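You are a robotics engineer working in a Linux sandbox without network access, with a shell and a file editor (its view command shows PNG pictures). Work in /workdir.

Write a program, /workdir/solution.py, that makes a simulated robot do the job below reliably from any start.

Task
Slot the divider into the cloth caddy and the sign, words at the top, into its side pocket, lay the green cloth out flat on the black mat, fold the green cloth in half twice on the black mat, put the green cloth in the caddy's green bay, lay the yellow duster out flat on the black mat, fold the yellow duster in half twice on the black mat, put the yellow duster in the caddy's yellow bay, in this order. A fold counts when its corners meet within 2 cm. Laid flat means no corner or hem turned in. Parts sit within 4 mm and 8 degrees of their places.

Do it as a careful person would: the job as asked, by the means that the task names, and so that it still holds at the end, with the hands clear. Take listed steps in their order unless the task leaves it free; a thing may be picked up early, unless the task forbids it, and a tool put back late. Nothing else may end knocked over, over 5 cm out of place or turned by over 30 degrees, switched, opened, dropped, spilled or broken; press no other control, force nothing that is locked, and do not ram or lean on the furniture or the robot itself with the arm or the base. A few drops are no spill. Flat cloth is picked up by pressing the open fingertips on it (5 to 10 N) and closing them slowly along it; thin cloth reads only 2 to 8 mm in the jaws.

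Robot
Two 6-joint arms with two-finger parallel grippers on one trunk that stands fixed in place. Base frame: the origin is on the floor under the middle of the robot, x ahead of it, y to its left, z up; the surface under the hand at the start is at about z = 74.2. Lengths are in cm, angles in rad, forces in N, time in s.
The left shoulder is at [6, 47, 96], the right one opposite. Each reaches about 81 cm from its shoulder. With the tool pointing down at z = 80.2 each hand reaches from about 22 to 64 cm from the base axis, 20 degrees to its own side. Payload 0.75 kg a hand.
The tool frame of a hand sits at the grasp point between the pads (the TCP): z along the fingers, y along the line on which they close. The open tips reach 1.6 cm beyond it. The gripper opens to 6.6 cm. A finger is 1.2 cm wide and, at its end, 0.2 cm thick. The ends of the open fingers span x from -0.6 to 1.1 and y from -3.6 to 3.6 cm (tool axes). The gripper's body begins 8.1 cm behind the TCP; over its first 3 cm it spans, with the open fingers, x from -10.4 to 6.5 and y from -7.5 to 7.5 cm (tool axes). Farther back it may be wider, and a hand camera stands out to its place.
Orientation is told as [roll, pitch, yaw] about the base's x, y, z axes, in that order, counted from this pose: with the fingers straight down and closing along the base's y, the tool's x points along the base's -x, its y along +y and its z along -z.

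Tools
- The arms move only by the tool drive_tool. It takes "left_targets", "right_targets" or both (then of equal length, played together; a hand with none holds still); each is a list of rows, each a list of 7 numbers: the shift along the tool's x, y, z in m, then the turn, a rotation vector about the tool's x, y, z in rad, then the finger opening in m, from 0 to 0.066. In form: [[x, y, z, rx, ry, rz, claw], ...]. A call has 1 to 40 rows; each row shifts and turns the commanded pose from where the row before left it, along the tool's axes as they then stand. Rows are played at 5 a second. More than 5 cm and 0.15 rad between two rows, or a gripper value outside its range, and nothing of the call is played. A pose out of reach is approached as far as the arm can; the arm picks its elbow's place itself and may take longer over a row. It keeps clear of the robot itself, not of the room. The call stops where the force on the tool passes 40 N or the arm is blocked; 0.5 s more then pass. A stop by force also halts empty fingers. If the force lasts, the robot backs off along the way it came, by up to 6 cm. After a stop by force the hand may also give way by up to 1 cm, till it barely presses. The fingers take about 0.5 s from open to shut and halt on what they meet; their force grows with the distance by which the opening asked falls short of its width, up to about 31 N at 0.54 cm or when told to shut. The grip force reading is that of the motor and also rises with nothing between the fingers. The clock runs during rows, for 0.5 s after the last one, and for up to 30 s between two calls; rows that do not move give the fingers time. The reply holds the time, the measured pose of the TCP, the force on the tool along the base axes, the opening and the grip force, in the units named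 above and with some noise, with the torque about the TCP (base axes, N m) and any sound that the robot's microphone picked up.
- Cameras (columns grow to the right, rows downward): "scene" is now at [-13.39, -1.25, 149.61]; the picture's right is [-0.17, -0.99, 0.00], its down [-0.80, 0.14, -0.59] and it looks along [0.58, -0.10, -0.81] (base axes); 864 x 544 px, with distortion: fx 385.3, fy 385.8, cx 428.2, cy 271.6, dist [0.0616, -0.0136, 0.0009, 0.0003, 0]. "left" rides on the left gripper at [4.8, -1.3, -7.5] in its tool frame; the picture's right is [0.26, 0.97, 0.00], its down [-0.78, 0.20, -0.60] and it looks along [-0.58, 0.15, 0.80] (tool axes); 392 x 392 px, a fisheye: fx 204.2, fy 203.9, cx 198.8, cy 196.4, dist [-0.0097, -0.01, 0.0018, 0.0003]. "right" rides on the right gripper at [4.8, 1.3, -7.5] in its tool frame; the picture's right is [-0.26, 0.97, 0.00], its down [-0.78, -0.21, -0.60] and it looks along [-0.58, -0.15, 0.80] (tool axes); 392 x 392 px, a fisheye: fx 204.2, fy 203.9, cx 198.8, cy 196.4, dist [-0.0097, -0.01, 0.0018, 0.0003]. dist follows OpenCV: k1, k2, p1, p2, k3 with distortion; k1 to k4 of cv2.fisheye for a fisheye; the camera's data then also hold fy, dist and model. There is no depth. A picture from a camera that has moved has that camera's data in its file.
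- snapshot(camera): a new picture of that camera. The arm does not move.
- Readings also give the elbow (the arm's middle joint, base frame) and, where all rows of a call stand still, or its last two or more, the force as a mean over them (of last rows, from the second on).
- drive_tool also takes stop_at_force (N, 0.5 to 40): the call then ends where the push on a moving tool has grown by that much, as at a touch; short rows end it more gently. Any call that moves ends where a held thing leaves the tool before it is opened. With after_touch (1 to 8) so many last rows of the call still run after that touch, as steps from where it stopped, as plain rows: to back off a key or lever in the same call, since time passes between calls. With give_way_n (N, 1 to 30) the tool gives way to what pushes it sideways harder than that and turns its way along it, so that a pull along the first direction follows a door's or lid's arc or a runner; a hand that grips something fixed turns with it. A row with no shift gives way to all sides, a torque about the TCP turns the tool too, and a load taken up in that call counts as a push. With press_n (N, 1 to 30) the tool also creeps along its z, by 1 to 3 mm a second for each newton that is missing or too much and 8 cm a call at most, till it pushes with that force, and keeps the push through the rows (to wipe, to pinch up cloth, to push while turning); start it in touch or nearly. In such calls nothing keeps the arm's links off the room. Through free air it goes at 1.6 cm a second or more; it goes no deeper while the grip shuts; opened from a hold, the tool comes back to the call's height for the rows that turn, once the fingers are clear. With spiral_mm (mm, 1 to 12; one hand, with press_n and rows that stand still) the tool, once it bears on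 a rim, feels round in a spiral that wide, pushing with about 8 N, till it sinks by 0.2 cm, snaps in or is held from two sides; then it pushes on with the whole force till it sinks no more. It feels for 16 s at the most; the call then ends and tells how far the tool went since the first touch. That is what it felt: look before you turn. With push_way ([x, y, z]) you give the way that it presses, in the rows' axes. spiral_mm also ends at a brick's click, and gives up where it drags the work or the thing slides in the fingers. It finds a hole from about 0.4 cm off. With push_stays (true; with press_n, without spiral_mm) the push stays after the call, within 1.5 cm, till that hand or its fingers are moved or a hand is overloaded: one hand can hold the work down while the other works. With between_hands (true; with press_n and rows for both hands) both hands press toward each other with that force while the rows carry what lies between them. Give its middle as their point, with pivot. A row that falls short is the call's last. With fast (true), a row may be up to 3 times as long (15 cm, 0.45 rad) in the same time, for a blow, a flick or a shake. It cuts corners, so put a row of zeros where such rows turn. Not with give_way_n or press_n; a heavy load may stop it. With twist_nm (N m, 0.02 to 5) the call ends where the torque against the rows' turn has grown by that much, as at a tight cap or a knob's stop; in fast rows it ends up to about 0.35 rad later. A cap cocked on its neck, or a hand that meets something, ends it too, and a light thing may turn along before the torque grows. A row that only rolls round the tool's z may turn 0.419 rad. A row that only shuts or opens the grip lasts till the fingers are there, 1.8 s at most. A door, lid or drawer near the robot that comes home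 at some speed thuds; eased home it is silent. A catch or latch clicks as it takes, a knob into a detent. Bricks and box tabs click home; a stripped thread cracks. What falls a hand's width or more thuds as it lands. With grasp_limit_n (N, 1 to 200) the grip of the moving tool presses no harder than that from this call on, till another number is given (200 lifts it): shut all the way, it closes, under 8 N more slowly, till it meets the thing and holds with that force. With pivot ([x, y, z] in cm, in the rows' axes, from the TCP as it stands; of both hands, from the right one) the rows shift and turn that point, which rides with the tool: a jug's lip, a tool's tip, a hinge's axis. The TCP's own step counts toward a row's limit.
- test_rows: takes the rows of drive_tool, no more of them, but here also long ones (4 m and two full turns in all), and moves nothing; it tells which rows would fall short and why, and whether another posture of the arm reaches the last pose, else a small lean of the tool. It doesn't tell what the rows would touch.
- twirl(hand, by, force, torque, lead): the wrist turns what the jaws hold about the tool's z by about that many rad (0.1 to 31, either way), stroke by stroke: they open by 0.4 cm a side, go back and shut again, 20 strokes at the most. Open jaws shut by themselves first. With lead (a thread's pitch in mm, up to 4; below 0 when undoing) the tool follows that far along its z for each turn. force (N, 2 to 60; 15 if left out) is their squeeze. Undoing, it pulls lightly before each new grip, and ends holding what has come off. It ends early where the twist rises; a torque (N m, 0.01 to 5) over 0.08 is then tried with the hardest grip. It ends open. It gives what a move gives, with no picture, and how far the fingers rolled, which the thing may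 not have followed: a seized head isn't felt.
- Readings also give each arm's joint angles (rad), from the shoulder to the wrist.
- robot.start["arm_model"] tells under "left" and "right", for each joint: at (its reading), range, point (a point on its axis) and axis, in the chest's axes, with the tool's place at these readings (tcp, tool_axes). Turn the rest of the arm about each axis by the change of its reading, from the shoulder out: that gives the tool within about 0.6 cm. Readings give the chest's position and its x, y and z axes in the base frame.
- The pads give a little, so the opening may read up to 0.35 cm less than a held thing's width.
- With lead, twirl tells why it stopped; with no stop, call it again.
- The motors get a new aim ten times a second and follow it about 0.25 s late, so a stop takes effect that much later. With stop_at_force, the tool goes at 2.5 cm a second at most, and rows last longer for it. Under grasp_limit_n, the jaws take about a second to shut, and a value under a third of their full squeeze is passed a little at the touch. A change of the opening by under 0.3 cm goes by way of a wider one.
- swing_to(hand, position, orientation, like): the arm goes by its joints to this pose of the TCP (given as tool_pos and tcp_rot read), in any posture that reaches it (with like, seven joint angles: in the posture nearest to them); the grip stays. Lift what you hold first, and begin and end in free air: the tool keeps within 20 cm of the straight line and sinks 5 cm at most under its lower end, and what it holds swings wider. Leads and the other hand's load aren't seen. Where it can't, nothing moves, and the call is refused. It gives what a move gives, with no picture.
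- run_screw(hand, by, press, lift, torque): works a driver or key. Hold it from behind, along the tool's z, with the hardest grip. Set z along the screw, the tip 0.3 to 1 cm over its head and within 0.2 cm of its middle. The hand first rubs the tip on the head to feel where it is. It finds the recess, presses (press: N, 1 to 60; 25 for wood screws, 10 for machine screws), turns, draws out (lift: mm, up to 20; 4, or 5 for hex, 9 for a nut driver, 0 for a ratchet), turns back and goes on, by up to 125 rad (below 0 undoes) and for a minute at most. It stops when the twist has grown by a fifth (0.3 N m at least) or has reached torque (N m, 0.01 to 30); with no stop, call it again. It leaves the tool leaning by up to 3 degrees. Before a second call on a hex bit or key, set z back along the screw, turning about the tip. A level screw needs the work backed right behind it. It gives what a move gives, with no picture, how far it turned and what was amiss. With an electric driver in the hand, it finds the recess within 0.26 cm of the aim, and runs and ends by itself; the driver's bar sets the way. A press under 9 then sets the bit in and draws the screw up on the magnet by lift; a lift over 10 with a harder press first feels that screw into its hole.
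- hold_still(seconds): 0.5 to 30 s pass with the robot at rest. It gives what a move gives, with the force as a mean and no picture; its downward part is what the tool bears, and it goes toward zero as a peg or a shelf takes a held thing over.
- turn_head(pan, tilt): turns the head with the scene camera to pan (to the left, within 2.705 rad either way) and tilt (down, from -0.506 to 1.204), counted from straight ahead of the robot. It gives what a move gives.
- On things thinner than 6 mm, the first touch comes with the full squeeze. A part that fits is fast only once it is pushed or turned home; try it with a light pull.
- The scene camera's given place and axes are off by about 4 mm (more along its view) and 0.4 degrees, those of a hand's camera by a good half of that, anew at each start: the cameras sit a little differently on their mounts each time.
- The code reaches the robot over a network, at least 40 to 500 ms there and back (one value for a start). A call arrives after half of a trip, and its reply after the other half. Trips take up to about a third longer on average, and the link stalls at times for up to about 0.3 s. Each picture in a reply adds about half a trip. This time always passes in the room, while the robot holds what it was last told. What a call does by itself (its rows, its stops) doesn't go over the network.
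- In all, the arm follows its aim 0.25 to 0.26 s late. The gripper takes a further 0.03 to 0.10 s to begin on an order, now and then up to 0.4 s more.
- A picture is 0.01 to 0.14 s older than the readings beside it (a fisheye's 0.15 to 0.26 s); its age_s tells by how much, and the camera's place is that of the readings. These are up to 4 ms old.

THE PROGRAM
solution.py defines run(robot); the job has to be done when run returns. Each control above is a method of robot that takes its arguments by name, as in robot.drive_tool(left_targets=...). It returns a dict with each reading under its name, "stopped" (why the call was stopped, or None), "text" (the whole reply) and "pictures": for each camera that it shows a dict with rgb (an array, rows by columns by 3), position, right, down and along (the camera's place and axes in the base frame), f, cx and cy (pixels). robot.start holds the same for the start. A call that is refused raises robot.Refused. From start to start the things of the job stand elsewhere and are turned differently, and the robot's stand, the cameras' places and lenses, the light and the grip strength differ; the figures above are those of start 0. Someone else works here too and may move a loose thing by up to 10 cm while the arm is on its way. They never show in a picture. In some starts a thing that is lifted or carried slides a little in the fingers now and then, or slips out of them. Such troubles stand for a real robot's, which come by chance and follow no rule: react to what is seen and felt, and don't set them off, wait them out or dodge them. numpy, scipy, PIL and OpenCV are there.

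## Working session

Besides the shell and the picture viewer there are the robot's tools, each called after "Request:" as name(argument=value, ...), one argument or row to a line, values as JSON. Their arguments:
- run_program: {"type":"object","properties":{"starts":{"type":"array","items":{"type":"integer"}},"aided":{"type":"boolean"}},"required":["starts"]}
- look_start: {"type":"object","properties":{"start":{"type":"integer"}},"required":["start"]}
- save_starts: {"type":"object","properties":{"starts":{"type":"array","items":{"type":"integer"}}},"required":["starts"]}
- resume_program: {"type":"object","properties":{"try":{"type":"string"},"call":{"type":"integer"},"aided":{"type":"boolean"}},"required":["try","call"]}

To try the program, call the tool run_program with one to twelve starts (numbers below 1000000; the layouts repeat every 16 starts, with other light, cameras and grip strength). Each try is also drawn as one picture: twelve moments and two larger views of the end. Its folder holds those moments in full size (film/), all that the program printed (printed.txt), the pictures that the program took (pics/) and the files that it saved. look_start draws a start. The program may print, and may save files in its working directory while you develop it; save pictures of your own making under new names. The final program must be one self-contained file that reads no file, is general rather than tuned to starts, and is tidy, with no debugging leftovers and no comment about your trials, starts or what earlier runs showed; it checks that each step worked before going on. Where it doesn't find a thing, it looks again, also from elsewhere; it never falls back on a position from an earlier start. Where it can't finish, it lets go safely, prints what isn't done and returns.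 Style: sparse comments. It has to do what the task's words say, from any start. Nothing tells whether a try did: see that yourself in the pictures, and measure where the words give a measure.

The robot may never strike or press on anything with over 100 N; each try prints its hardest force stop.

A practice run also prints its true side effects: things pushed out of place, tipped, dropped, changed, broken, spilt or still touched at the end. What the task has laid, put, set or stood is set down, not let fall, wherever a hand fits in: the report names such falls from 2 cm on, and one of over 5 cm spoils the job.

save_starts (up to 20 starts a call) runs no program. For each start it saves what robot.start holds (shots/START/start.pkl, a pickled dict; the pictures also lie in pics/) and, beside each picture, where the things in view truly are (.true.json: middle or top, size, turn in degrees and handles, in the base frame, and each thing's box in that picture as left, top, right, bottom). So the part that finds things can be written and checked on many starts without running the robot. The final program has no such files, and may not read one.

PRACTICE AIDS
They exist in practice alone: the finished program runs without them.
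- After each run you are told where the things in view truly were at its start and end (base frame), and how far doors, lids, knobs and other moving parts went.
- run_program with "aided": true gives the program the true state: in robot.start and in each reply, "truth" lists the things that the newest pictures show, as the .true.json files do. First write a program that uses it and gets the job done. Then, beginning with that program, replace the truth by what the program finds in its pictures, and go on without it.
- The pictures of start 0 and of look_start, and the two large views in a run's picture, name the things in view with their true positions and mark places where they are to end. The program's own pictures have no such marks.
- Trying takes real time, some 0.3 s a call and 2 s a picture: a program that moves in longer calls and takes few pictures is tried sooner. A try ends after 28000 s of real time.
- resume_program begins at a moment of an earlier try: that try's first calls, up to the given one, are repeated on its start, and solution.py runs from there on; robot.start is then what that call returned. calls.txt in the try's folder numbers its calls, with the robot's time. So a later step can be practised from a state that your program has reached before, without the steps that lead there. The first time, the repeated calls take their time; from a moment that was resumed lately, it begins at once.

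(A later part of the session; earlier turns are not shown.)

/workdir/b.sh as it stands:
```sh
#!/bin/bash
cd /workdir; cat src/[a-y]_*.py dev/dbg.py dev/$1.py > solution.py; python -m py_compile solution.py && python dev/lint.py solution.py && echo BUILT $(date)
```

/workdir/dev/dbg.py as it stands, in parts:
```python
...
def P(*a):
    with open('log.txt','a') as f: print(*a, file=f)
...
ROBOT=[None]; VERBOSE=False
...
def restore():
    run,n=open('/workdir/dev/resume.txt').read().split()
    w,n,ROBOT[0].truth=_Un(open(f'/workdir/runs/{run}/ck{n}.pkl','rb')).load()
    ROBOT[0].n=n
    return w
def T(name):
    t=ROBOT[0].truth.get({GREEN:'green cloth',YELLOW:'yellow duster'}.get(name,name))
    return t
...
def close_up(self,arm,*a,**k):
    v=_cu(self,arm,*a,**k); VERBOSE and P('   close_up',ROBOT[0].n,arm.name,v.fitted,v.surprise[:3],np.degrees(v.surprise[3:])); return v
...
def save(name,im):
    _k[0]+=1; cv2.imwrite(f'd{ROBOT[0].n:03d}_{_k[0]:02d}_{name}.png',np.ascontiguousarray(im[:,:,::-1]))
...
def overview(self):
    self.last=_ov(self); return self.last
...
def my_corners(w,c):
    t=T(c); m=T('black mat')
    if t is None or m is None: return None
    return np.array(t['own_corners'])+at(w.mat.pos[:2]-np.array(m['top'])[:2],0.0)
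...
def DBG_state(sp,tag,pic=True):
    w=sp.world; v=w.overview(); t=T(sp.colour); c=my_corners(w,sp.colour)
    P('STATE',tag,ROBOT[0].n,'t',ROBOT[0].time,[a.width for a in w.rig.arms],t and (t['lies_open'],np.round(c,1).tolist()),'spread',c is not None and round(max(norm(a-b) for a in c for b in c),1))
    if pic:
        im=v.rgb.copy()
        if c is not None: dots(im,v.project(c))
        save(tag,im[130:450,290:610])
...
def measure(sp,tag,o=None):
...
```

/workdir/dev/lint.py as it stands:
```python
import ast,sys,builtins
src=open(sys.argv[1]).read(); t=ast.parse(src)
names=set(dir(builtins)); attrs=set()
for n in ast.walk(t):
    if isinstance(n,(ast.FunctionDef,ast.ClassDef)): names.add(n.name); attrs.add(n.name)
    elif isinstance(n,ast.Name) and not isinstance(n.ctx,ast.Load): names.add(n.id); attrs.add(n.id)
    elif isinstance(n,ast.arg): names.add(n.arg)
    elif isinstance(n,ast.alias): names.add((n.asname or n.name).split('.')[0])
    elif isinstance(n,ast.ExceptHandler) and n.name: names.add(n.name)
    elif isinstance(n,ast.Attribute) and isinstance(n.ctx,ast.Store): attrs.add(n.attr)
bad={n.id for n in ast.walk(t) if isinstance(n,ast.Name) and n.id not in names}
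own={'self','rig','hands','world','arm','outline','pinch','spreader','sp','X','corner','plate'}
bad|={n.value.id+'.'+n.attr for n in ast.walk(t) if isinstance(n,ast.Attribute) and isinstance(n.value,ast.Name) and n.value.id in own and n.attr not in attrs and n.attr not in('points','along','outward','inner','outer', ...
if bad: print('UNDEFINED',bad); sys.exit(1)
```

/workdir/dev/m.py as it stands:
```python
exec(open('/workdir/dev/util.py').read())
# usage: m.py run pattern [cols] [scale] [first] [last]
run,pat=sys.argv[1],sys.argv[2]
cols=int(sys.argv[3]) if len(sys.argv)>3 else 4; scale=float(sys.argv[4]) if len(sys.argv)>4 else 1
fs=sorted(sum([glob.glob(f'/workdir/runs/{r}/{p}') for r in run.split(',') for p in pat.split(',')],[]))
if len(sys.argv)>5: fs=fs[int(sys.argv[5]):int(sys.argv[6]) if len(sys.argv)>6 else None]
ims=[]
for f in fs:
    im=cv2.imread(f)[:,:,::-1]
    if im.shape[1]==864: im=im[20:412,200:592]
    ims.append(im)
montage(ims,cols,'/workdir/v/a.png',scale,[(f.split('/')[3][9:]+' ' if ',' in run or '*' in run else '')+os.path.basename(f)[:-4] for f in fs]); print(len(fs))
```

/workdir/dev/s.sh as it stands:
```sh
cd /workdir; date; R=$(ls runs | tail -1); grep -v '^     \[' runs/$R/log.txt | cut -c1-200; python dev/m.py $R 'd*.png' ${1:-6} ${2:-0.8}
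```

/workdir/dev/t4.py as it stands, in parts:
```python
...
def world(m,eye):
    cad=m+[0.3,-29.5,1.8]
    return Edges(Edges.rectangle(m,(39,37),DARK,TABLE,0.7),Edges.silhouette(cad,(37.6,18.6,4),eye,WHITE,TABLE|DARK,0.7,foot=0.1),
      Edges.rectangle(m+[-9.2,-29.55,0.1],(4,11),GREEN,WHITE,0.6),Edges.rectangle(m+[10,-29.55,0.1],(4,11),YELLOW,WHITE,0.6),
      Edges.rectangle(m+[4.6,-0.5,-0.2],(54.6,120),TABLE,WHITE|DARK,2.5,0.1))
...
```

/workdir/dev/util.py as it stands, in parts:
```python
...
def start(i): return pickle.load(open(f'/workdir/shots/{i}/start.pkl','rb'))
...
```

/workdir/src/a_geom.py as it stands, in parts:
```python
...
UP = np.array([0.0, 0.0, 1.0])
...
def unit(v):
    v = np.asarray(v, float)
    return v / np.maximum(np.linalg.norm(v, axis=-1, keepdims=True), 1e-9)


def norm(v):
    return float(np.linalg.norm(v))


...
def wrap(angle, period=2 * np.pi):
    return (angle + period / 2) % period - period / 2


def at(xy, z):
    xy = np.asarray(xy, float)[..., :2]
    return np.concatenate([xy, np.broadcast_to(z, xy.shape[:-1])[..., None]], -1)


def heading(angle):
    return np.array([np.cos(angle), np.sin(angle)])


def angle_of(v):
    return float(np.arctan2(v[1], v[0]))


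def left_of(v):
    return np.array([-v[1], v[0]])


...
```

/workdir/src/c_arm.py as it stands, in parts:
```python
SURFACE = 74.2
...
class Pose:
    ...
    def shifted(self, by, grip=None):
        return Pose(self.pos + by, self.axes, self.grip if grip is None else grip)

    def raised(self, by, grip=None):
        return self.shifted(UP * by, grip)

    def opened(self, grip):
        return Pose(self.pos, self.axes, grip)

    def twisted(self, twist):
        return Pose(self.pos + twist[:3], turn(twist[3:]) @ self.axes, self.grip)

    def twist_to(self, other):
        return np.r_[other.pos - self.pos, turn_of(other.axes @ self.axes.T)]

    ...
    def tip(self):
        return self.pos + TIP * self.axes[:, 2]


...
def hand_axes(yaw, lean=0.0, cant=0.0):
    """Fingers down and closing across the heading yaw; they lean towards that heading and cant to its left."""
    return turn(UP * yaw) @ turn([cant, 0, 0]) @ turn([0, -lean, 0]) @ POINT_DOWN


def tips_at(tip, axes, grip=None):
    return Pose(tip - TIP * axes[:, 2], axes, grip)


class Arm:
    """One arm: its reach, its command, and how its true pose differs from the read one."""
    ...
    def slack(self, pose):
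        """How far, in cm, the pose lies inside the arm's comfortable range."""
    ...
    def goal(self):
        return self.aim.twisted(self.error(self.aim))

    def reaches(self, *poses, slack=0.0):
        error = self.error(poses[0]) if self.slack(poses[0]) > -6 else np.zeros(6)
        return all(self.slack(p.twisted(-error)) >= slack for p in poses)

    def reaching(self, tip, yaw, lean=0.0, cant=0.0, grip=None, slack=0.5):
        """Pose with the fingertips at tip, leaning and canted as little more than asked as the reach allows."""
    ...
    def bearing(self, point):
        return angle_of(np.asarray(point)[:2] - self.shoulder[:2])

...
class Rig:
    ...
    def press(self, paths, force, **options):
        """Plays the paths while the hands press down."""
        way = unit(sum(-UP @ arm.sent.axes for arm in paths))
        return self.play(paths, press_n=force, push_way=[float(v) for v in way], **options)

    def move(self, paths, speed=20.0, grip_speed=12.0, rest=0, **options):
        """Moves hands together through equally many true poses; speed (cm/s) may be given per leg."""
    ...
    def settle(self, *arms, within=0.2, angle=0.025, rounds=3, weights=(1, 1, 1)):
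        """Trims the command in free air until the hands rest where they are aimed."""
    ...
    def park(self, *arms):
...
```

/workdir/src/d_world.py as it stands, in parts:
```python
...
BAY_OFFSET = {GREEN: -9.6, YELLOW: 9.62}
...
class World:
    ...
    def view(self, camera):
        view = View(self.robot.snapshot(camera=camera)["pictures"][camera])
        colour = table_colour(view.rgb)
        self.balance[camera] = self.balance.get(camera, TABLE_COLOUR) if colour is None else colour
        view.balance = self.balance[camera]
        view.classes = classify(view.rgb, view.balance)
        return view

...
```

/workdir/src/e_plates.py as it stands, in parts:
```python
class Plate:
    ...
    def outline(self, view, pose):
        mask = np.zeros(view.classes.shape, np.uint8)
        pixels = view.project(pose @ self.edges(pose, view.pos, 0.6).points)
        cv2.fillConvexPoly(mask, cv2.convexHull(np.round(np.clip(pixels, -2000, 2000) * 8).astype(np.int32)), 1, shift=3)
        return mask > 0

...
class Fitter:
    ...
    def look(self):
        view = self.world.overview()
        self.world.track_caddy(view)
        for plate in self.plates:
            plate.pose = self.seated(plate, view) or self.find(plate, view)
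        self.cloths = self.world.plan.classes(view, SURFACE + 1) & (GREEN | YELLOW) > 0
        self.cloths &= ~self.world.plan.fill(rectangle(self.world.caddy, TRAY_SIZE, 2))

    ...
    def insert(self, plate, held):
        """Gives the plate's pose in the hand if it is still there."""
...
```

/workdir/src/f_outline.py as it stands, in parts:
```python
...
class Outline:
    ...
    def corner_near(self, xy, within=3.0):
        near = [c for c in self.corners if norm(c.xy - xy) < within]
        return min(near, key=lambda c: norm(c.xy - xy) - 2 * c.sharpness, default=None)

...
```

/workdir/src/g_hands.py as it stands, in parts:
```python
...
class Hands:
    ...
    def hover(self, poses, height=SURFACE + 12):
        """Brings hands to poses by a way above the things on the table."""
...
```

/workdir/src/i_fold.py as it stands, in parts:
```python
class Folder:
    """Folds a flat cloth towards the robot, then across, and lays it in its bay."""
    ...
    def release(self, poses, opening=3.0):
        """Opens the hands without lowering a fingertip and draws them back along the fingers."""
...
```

View /workdir/v/a.png

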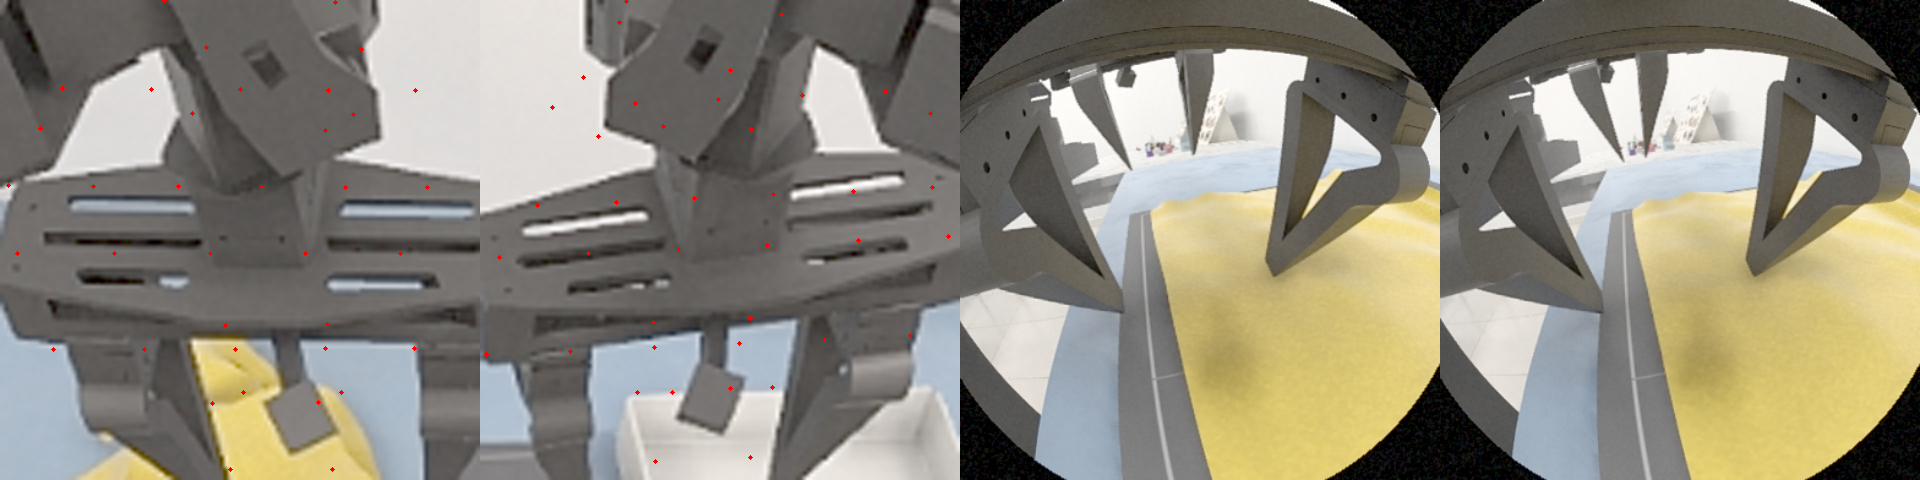

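```bash
cd /workdir; cat > dev/t12.py <<'E'
import pickle,glob
for f in sorted(glob.glob('src/[a-d]_*.py')): exec(open(f).read())
s=pickle.load(open('shots/1/start.pkl','rb')); L=Arm('left',s); R=Arm('right',s)
def ok(arm,tip,yaw,lean,cant): return arm.slack(tips_at(tip,hand_axes(yaw,lean,cant)))
for span,leans in ((24,(0.1,0.2,0.3,0.4,0.5,0.6)),(10.5,(0.55,0.6,0.65))):
  for cx,cy in ((43,-3),(43,3),(39,0),(36,0),(48,0)):
    line=[]
    for deg in (90,105,120,135,150,165,180):
        a=np.radians(deg); d=heading(a)*span/2; c=np.array([cx,cy])
        res=[]
        for cant,z in ((0,0),(0.4,1),(-0.4,1),(0,17)):
            res.append(min(max(ok(L,at(c+d,SURFACE+z),a-np.pi,l,cant) for l in leans),max(ok(R,at(c-d,SURFACE+z),a,l,-cant) for l in leans)))
        line.append('%d:'%deg+'/'.join('%.0f'%r for r in res))
    print(span,(cx,cy),' '.join(line))
E
python dev/t12.py
```

```text
24 (43, -3) 90:5/2/3/6 105:5/1/2/6 120:3/4/-3/4 135:1/4/-6/-0 150:-2/3/-9/-4 165:-5/1/-12/-7 180:-8/-2/-13/-10
24 (43, 3) 90:5/2/3/6 105:4/3/1/6 120:1/4/-4/1 135:-2/3/-10/-4 150:-5/1/-13/-7 165:-9/-2/-16/-11 180:-12/-6/-18/-13
24 (39, 0) 90:6/2/5/6 105:5/1/3/6 120:4/3/-1/6 135:2/4/-5/1 150:-1/4/-8/-3 165:-4/2/-11/-6 180:-7/-2/-13/-9
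24 (36, 0) 90:6/2/5/6 105:5/1/4/6 120:5/2/1/6 135:3/4/-3/3 150:1/5/-6/-1 165:-2/3/-9/-4 180:-5/0/-11/-7
24 (48, 0) 90:5/3/2/6 105:3/3/-3/5 120:-1/4/-7/-1 135:-4/2/-12/-6 150:-7/-1/-15/-9 165:-11/-4/-17/-13 180:-13/-8/-19/-15
10.5 (43, -3) 90:4/-3/2/5 105:2/-1/1/5 120:-0/2/-3/5 135:0/3/-6/-0 150:-3/1/-9/-4 165:-6/-3/-12/-8 180:-9/-5/-14/-11
10.5 (43, 3) 90:4/-3/2/5 105:2/-7/-1/5 120:-1/-1/-4/1 135:-3/1/-9/-3 150:-6/-1/-13/-8 165:-10/-4/-16/-11 180:-13/-9/-18/-15
10.5 (39, 0) 90:3/-5/4/5 105:1/-4/2/5 120:-2/-0/-1/4 135:-1/2/-4/1 150:-3/2/-8/-3 165:-5/-1/-11/-6 180:-8/-4/-14/-10
10.5 (36, 0) 90:3/-8/4/5 105:0/-5/2/4 120:-2/-1/0/3 135:-1/2/-3/4 150:-0/2/-9/-0 165:-3/1/-9/-4 180:-6/-3/-12/-8
10.5 (48, 0) 90:3/-0/1/5 105:2/-2/-3/3 120:-1/1/-7/-1 135:-4/1/-11/-6 150:-8/-3/-15/-10 165:-12/-7/-18/-13 180:-15/-11/-20/-16
```

```bash
cd /workdir; echo "025_start34 141" > dev/resume.txt; cat > dev/x4.py <<'E'
def shot(sp,arm,tag):
    v=sp.world.view(arm.name); save(tag,v.rgb[20:300,56:336][::-1,::-1])
def rect(o):
    pts=cv2.boxPoints(cv2.minAreaRect(o.points.astype(np.float32)))
    pts=sorted(pts,key=lambda p:angle_of(p-o.centre))
    cs=[o.corner_near(p,2.5) for p in pts]
    return np.array([p if c is None else c.xy for p,c in zip(pts,cs)])
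def ridge_pose(arm,xy,along,g0,z=0.0):
    yaw=min([angle_of(along),angle_of(-along)],key=lambda y:abs(wrap(y-arm.bearing(xy))))
    for lean in (0.05,0.15,0.25,0.35,0.45,0.55):
        p=tips_at(at(xy,SURFACE+z),hand_axes(yaw,lean),g0)
        if arm.reaches(p,p.raised(5),slack=0.5): return p
def nip(sp,poses,force=7,rows=9):
    h=sp.hands; rig=sp.rig
    h.hover({a:p.raised(5) for a,p in poses.items()})
    for a in poses:
        v=sp.world.close_up(a,learn=False); tw=v.tool.twist_to(a.pose); P('   own',a.name,tw*[1,1,1,57,57,57],v.fitted)
        poses[a]=poses[a].twisted(tw*[1,1,0,1,1,1])
    rig.move({a:p.raised(1.3) for a,p in poses.items()},10,rest=1); rig.settle(*poses,within=0.1,angle=0.01,rounds=4,weights=(1,1,.4))
    P('   miss',[a.pose.twist_to(p.raised(1.3))*[1,1,1,57,57,57] for a,p in poses.items()])
    rig.move({a:p.raised(-.4) for a,p in poses.items()},4)
    rig.press({a:[a.aim.shifted(a.aim.axes[:,0]*0.012*(k%2),g) for k,g in enumerate(np.r_[[p.grip]*3,np.linspace(p.grip,0,rows+1)[1:],0,0])] for a,p in poses.items()},force)
    P('   nipped',[(a.width,a.pose.tip-p.tip) for a,p in poses.items()])
    for a in poses: shot(sp,a,'nip')
def hang_lay(sp,arms,start,d,length,floor=0.0,cant=0.45,end_h=1.3,drag=2.0,tag='',speed=10):
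    "start: xy of the touchdown for each arm; d: direction; length: hanging length"
    rig=sp.rig
    def pose(a,s,z,t):
        f=a.goal.facing; sg=-np.sign(d@left_of(heading(f)))
        return a.reaching(at(start[a]+d*s,SURFACE+floor+z),f,0.1,sg*cant*t,0.0)
    up={a:[a.reaching(at(a.goal.tip,SURFACE+z),a.goal.facing,0.1,0,0.0) for z in (4,length+2)]+[pose(a,0,length+2+4*(floor>0),0)] for a in arms}
    if floor: 
        for a in arms: up[a].insert(2,a.reaching(at(a.goal.tip,SURFACE+length+7),a.goal.facing,0.1,0,0.0))
    rig.move(up,12,rest=3); DBG_state(sp,tag+'hang'); shot(sp,arms[0],tag+'hang')
    way=((0.0,length+0.7,0),(0.3*length+drag/3,0.82*length,0.4),(0.62*length+drag*2/3,0.55*length,0.7),(0.88*length+drag,0.25*length+end_h/2,1),(length+drag-0.3,end_h,1))
    rig.move({a:[pose(a,*w) for w in way] for a in arms},speed,rest=1); shot(sp,arms[0],tag+'laid'); measure(sp,tag) if not sp.world.overview() is None else 0
    held={a:a.goal for a in arms}
    Folder(sp).release(held,2.5); shot(sp,arms[0],tag+'free')
    return held
def fold1(sp,o,g0=4.0,inset=2.2):
    L,R=sp.rig.arms; nr,fr,fl,nl=rect(o); a,b=(nl+fl)/2,(nr+fr)/2; u=unit(a-b)
    poses={L:ridge_pose(L,a-inset*u,u,g0),R:ridge_pose(R,b+inset*u,u,g0)}
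    nip(sp,poses)
    o2=sp.hands.outline(sp.colour); c=my_corners(sp.world,sp.colour); n=-left_of(u)
    P('   legs',[np.round([(q[:2]-a_.pose.tip[:2])@n for q in sorted(c,key=lambda q:norm(q-a_.pose.tip))[:2]],1) for a_ in (L,R)])
    my=sp.world.mat.pos[1]; y=max(my-3.5,-3.5); half=norm(L.pose.tip-R.pose.tip)/2
    sp.hands.held={L:0,R:0}
    hang_lay(sp,(L,R),{L:np.array([35,y+half]),R:np.array([35,y-half])},np.array([1.0,0]),14-g0/2,tag='f1')
def fold2(sp,o,g0=4.0):
    L,R=sp.rig.arms; nr,fr,fl,nl=rect(o); a,b=(nl+nr)/2,(fl+fr)/2; u=unit(b-a)
    nip(sp,{R:ridge_pose(R,(a+b)/2,u,g0,0.3)})
    o2=sp.hands.outline(sp.colour); c=my_corners(sp.world,sp.colour)
    P('   legs',np.round([(q[:2]-R.pose.tip[:2])@left_of(u) for q in c],1))
    my=sp.world.mat.pos[1]
    return hang_lay(sp,(R,),{R:np.array([42,my+5])},-left_of(u),14-g0/2-0.3,end_h=1.8,tag='f2')
def stow(sp,held,g0=4.0):
    L,R=sp.rig.arms; rig=sp.rig; p=held[R]
    sp.hands.hover({R:p.raised(6,4.0)}); shot(sp,R,'re0')
    rig.move({R:[p.shifted(-3*p.axes[:,2]+UP*.6,4.0),p.raised(0.3,4.0)]},6,rest=1); rig.settle(R); shot(sp,R,'re1')
    rig.move({R:p.opened(0.0)},6,grip_speed=4,rest=2); shot(sp,R,'re2'); P('   regrip',R.width)
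    bay=sp.world.caddy@[BAY_OFFSET[sp.colour],0,0]
    hang_lay(sp,(R,),{R:bay[:2]+[0,7.6]},np.array([0,-1.0]),11.5,floor=0.2,cant=0.25,end_h=1.8,drag=0.7,tag='stow')
    rig.park(); DBG_state(sp,'end'); measure(sp,'stow')
E
cat > dev/e.py <<'E'
@guarded
def run(robot):
    sp=restore(); h=sp.hands
    o=sp.look(); measure(sp,'flat',o)
    fold1(sp,o); o=sp.look(); measure(sp,'f1',o)
    held=fold2(sp,o); o=sp.look(); measure(sp,'f2',o)
    stow(sp,held)
E
cat dev/x4.py dev/e.py > dev/p_e.py; ./b.sh p_e
```

```text
BUILT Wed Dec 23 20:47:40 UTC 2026
```

Request:
resume_program(
  try="025_start34",
  call=141,
  aided=true,
)

```text
start 34: the program ran to its end; ended at 349 s after 59 calls; force stops 0; side effects: none; picture: runs/032_start34/film.png
truly, at the start (base frame, cm): red divider middle [54.6, -0.7, 76.7], turned -90.0 degrees; white sign middle [50.0, 8.1, 77.7], turned -125.0 degrees; green cloth middle [38.3, 35.3, 77.0], its own corners [[44.4, 42.5, 74.8], [35.5, 38.1, 74.3], [31.3, 28.3, 74.3], [43.6, 43.6, 78.7]], 19% lying open; black mat top [47.7, 3.5, 74.2], turned -90.0 degrees; caddy's green bay top [38.4, -26.0, 74.4], turned -90.0 degrees; yellow duster middle [56.7, 34.0, 75.5], its own corners [[58.2, 41.0, 74.1], [60.7, 29.9, 74.1], [59.5, 29.0, 77.2], [52.8, 45.1, 74.2]], 31% lying open; caddy's yellow bay top [57.6, -26.0, 74.4], turned -90.0 degrees; cloth caddy middle [48.0, -27.0, 76.0], turned -90.0 degrees
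truly, at the end (base frame, cm): red divider middle [48.1, -26.1, 76.9], turned -90.0 degrees; white sign middle [48.1, -36.2, 77.9], turned -180.0 degrees; green cloth middle [37.6, -25.7, 75.9], its own corners [[32.5, -19.9, 74.7], [32.2, -21.3, 74.7], [30.2, -19.5, 77.3], [33.3, -18.6, 75.4]], 27% lying open; black mat top [47.7, 3.5, 74.2], turned -90.0 degrees; caddy's green bay top [38.4, -26.0, 74.4], turned -90.0 degrees; yellow duster middle [58.6, 34.2, 75.4], its own corners [[58.4, 40.8, 74.1], [63.2, 30.7, 74.1], [63.2, 30.7, 76.7], [52.2, 44.4, 74.2]], 31% lying open; caddy's yellow bay top [57.6, -26.0, 74.4], turned -90.0 degrees; cloth caddy middle [48.0, -27.0, 76.0], turned -90.0 degrees
```

```bash
cd /workdir; bash dev/s.sh 8 0.75 | grep -v "locate\|^LOOK\|^STATE"
```

```text
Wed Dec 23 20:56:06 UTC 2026
M g flat 142 t257 open 0.99 sides [26.7 26.6 27.7 26.9] zmax 0.9 box [28.  28.3] at [-2.8 -3.1]
   own left [ 0.03  0.08 -0.04 -0.04 -0.03  0.19] 82
   own right [ 0.09 -0.08 -0.04  0.17 -0.05  0.06] 131
   miss [array([-0.04, -0.02,  0.01, -0.14,  0.03, -0.2 ]), array([ 0.01,  0.02, -0.07,  0.05,  0.21, -0.32])]
   nipped [(0.43, array([ 0.5 , -0.77,  0.57])), (0.41, array([0.34, 0.21, 0.31]))]
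   legs [array([ 11.8, -12.4]), array([ 11.9, -12.1])]
M g f1 160 t282 top-bottom [ 5.2 -2.   0.1] [-1.   0.3  0.5] worst 5.6 box None at [-9.1 -4.3]
M g f1 164 t289 top-bottom [ 5.5 -1.8  0.1] [-0.9  0.3  0.5] worst 5.8 box [15.7 28.2] at [-9.3 -4.3]
   own right [ 0.01  0.06 -0.04  0.22  0.1   0.18] 50
   miss [array([ 0.01,  0.04, -0.09,  0.21, -0.03, -0.03])]
   nipped [(0.74, array([0.37, 0.44, 0.33]))]
   legs [-13.1 -12.8  12.2  11.4]
M g f2 180 t313 xy 4.2 3d 5.1 [-0.3  1.6  0.2] [-0.9 -0.7  0.3] [-3.6  2.1  3.1] box None at [-11.8   0.8]
M g f2 184 t321 xy 4.1 3d 5.0 [-0.2  1.6  0.2] [-0.8 -0.7  0.3] [-3.5  2.2  3.1] box [15.2 15.4] at [-11.8   0.9]
   regrip 0.81
M g stow 196 t341 xy 2.9 3d 3.8 [-0.3 -1.4  0.5] [0.7 1.2 1.2] [-2.2  0.7  3.1] box None at [-6.3  6.3]
M g stow 200 t348 xy 3.2 3d 3.7 [-0.3 -1.4  0.5] [0.8 1.3 1.2] [-2.3  0.4  3.1] box None at [-6.3  6.2]
22
```

View /workdir/v/a.png

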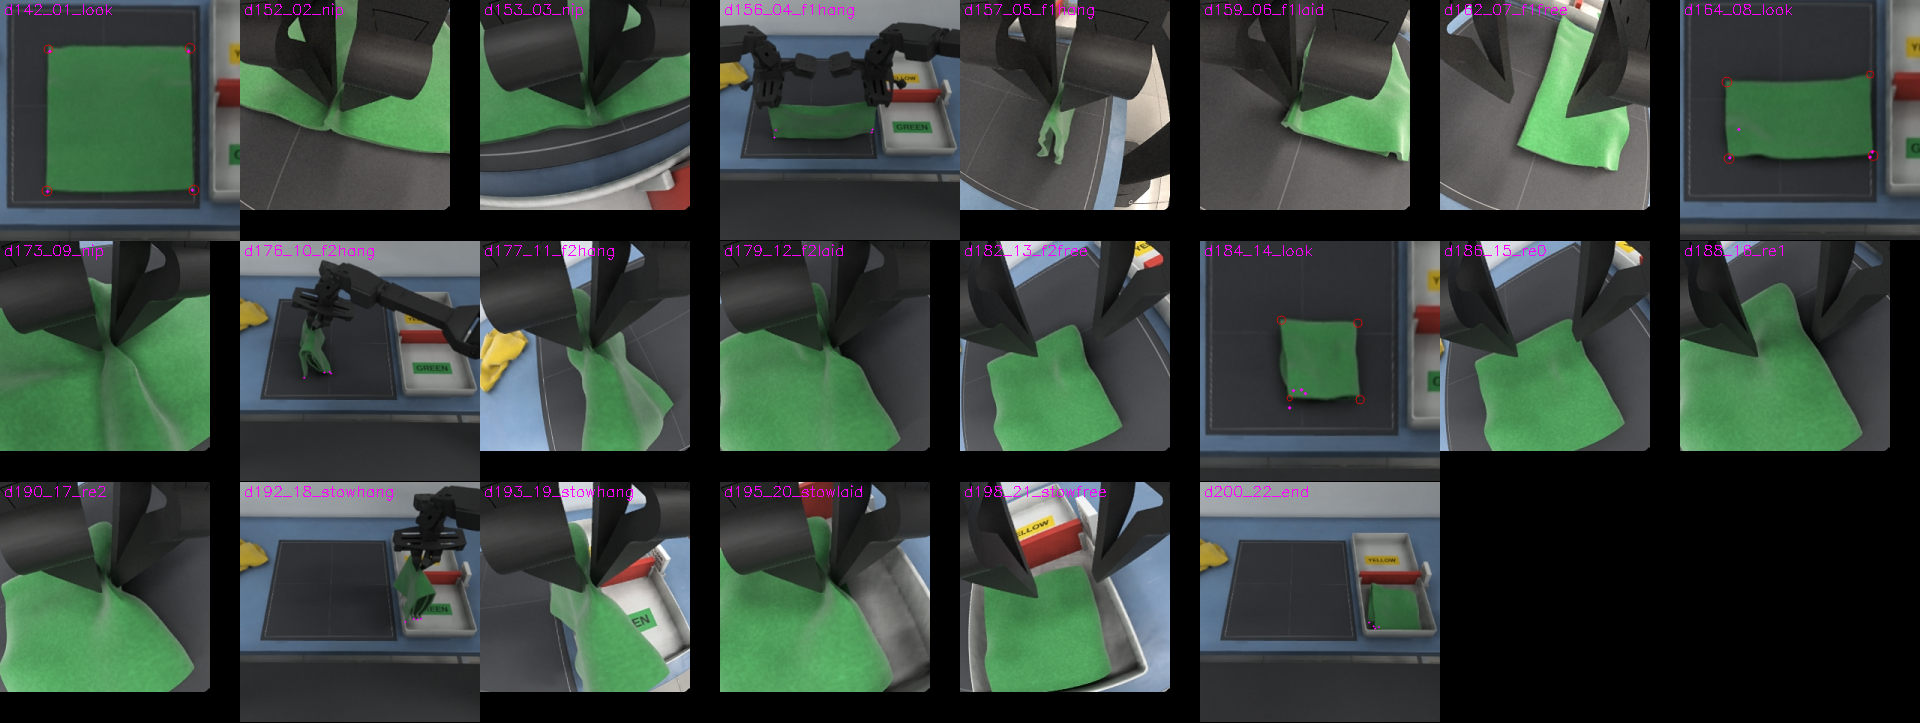

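```bash
cd /workdir; cat >> dev/x4.py <<'E'
def zs(sp,tag=''):
    v=sp.world.overview(); c=my_corners(sp.world,sp.colour)
    P('  ',tag,'n',ROBOT[0].n,np.round(c-[0,0,74.2],1).tolist(),T(sp.colour)['lies_open'])
def pat(sp,spots,slide=None,force=5):
    rig=sp.rig; poses={}
    for a,xy in spots.items():
        poses[a]=a.reaching(at(xy,SURFACE+0.3),a.bearing(xy)*0.5-a.side*np.pi/4,0.1,0,0.0)
    sp.hands.hover({a:p.raised(3.5) for a,p in poses.items()},SURFACE+6)
    rig.move({a:p.raised(-0.7) for a,p in poses.items()},6,rest=2)
    P('   pat',[(a.pose.tip-p.tip,a.force) for a,p in poses.items()])
    rig.move({a:p.raised(3.5) for a,p in poses.items()},10)
E
cat > dev/e.py <<'E'
@guarded
def run(robot):
    sp=restore(); h=sp.hands; L,R=sp.rig.arms
    o=sp.look(); zs(sp,'flat'); nr,fr,fl,nl=rect(o); c=o.centre
    for d in (3.0,1.5):
        pat(sp,{L:fl+d*unit(c-fl),R:fr+d*unit(c-fr)}); shot(sp,L,'pat'); zs(sp,'pat')
    pat(sp,{L:nl+1.5*unit(c-nl),R:nr+1.5*unit(c-nr)}); zs(sp,'pat')
    o=sp.look()
    fold1(sp,o); o=sp.look(); measure(sp,'f1',o)
    held=fold2(sp,o); o=sp.look(); measure(sp,'f2',o)
    stow(sp,held)
E
cat dev/x4.py dev/e.py > dev/p_e.py; ./b.sh p_e
```

```text
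BUILT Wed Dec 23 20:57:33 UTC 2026
```

```bash
cd /workdir && ls && cat dev/resume.txt && wc -l src/*.py dev/x4.py dev/e.py dev/dbg.py && cat dev/x4.py dev/e.py
```

```text
__pycache__
b.sh
dev
pics
runs
shots
solution.py
src
start0
v
025_start34 141
  106 src/a_geom.py
  130 src/b_edges.py
  311 src/c_arm.py
  237 src/d_world.py
  314 src/e_plates.py
   87 src/f_outline.py
  167 src/g_hands.py
  169 src/h_spread.py
  142 src/i_fold.py
   74 dev/x4.py
   11 dev/e.py
  138 dev/dbg.py
 1886 total
def shot(sp,arm,tag):
    v=sp.world.view(arm.name); save(tag,v.rgb[20:300,56:336][::-1,::-1])
def rect(o):
    pts=cv2.boxPoints(cv2.minAreaRect(o.points.astype(np.float32)))
    pts=sorted(pts,key=lambda p:angle_of(p-o.centre))
    cs=[o.corner_near(p,2.5) for p in pts]
    return np.array([p if c is None else c.xy for p,c in zip(pts,cs)])
def ridge_pose(arm,xy,along,g0,z=0.0):
    yaw=min([angle_of(along),angle_of(-along)],key=lambda y:abs(wrap(y-arm.bearing(xy))))
    for lean in (0.05,0.15,0.25,0.35,0.45,0.55):
        p=tips_at(at(xy,SURFACE+z),hand_axes(yaw,lean),g0)
        if arm.reaches(p,p.raised(5),slack=0.5): return p
def nip(sp,poses,force=7,rows=9):
    h=sp.hands; rig=sp.rig
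    h.hover({a:p.raised(5) for a,p in poses.items()})
    for a in poses:
        v=sp.world.close_up(a,learn=False); tw=v.tool.twist_to(a.pose); P('   own',a.name,tw*[1,1,1,57,57,57],v.fitted)
        poses[a]=poses[a].twisted(tw*[1,1,0,1,1,1])
    rig.move({a:p.raised(1.3) for a,p in poses.items()},10,rest=1); rig.settle(*poses,within=0.1,angle=0.01,rounds=4,weights=(1,1,.4))
    P('   miss',[a.pose.twist_to(p.raised(1.3))*[1,1,1,57,57,57] for a,p in poses.items()])
    rig.move({a:p.raised(-.4) for a,p in poses.items()},4)
    rig.press({a:[a.aim.shifted(a.aim.axes[:,0]*0.012*(k%2),g) for k,g in enumerate(np.r_[[p.grip]*3,np.linspace(p.grip,0,rows+1)[1:],0,0])] for a,p in poses.items()},force)
    P('   nipped',[(a.width,a.pose.tip-p.tip) for a,p in poses.items()])
    for a in poses: shot(sp,a,'nip')
def hang_lay(sp,arms,start,d,length,floor=0.0,cant=0.45,end_h=1.3,drag=2.0,tag='',speed=10):
    "start: xy of the touchdown for each arm; d: direction; length: hanging length"
    rig=sp.rig
    def pose(a,s,z,t):
        f=a.goal.facing; sg=-np.sign(d@left_of(heading(f)))
        return a.reaching(at(start[a]+d*s,SURFACE+floor+z),f,0.1,sg*cant*t,0.0)
    up={a:[a.reaching(at(a.goal.tip,SURFACE+z),a.goal.facing,0.1,0,0.0) for z in (4,length+2)]+[pose(a,0,length+2+4*(floor>0),0)] for a in arms}
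    if floor: 
        for a in arms: up[a].insert(2,a.reaching(at(a.goal.tip,SURFACE+length+7),a.goal.facing,0.1,0,0.0))
    rig.move(up,12,rest=3); DBG_state(sp,tag+'hang'); shot(sp,arms[0],tag+'hang')
    way=((0.0,length+0.7,0),(0.3*length+drag/3,0.82*length,0.4),(0.62*length+drag*2/3,0.55*length,0.7),(0.88*length+drag,0.25*length+end_h/2,1),(length+drag-0.3,end_h,1))
    rig.move({a:[pose(a,*w) for w in way] for a in arms},speed,rest=1); shot(sp,arms[0],tag+'laid'); measure(sp,tag) if not sp.world.overview() is None else 0
    held={a:a.goal for a in arms}
    Folder(sp).release(held,2.5); shot(sp,arms[0],tag+'free')
    return held
def fold1(sp,o,g0=4.0,inset=2.2):
    L,R=sp.rig.arms; nr,fr,fl,nl=rect(o); a,b=(nl+fl)/2,(nr+fr)/2; u=unit(a-b)
    poses={L:ridge_pose(L,a-inset*u,u,g0),R:ridge_pose(R,b+inset*u,u,g0)}
    nip(sp,poses)
    o2=sp.hands.outline(sp.colour); c=my_corners(sp.world,sp.colour); n=-left_of(u)
    P('   legs',[np.round([(q[:2]-a_.pose.tip[:2])@n for q in sorted(c,key=lambda q:norm(q-a_.pose.tip))[:2]],1) for a_ in (L,R)])
    my=sp.world.mat.pos[1]; y=max(my-3.5,-3.5); half=norm(L.pose.tip-R.pose.tip)/2
    sp.hands.held={L:0,R:0}
    hang_lay(sp,(L,R),{L:np.array([35,y+half]),R:np.array([35,y-half])},np.array([1.0,0]),14-g0/2,tag='f1')
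def fold2(sp,o,g0=4.0):
    L,R=sp.rig.arms; nr,fr,fl,nl=rect(o); a,b=(nl+nr)/2,(fl+fr)/2; u=unit(b-a)
    nip(sp,{R:ridge_pose(R,(a+b)/2,u,g0,0.3)})
    o2=sp.hands.outline(sp.colour); c=my_corners(sp.world,sp.colour)
    P('   legs',np.round([(q[:2]-R.pose.tip[:2])@left_of(u) for q in c],1))
    my=sp.world.mat.pos[1]
    return hang_lay(sp,(R,),{R:np.array([42,my+5])},-left_of(u),14-g0/2-0.3,end_h=1.8,tag='f2')
def stow(sp,held,g0=4.0):
    L,R=sp.rig.arms; rig=sp.rig; p=held[R]
    sp.hands.hover({R:p.raised(6,4.0)}); shot(sp,R,'re0')
    rig.move({R:[p.shifted(-3*p.axes[:,2]+UP*.6,4.0),p.raised(0.3,4.0)]},6,rest=1); rig.settle(R); shot(sp,R,'re1')
    rig.move({R:p.opened(0.0)},6,grip_speed=4,rest=2); shot(sp,R,'re2'); P('   regrip',R.width)
    bay=sp.world.caddy@[BAY_OFFSET[sp.colour],0,0]
    hang_lay(sp,(R,),{R:bay[:2]+[0,7.6]},np.array([0,-1.0]),11.5,floor=0.2,cant=0.25,end_h=1.8,drag=0.7,tag='stow')
    rig.park(); DBG_state(sp,'end'); measure(sp,'stow')
def zs(sp,tag=''):
    v=sp.world.overview(); c=my_corners(sp.world,sp.colour)
    P('  ',tag,'n',ROBOT[0].n,np.round(c-[0,0,74.2],1).tolist(),T(sp.colour)['lies_open'])
def pat(sp,spots,slide=None,force=5):
    rig=sp.rig; poses={}
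    for a,xy in spots.items():
        poses[a]=a.reaching(at(xy,SURFACE+0.3),a.bearing(xy)*0.5-a.side*np.pi/4,0.1,0,0.0)
    sp.hands.hover({a:p.raised(3.5) for a,p in poses.items()},SURFACE+6)
    rig.move({a:p.raised(-0.7) for a,p in poses.items()},6,rest=2)
    P('   pat',[(a.pose.tip-p.tip,a.force) for a,p in poses.items()])
    rig.move({a:p.raised(3.5) for a,p in poses.items()},10)
@guarded
def run(robot):
    sp=restore(); h=sp.hands; L,R=sp.rig.arms
    o=sp.look(); zs(sp,'flat'); nr,fr,fl,nl=rect(o); c=o.centre
    for d in (3.0,1.5):
        pat(sp,{L:fl+d*unit(c-fl),R:fr+d*unit(c-fr)}); shot(sp,L,'pat'); zs(sp,'pat')
    pat(sp,{L:nl+1.5*unit(c-nl),R:nr+1.5*unit(c-nr)}); zs(sp,'pat')
    o=sp.look()
    fold1(sp,o); o=sp.look(); measure(sp,'f1',o)
    held=fold2(sp,o); o=sp.look(); measure(sp,'f2',o)
    stow(sp,held)
```

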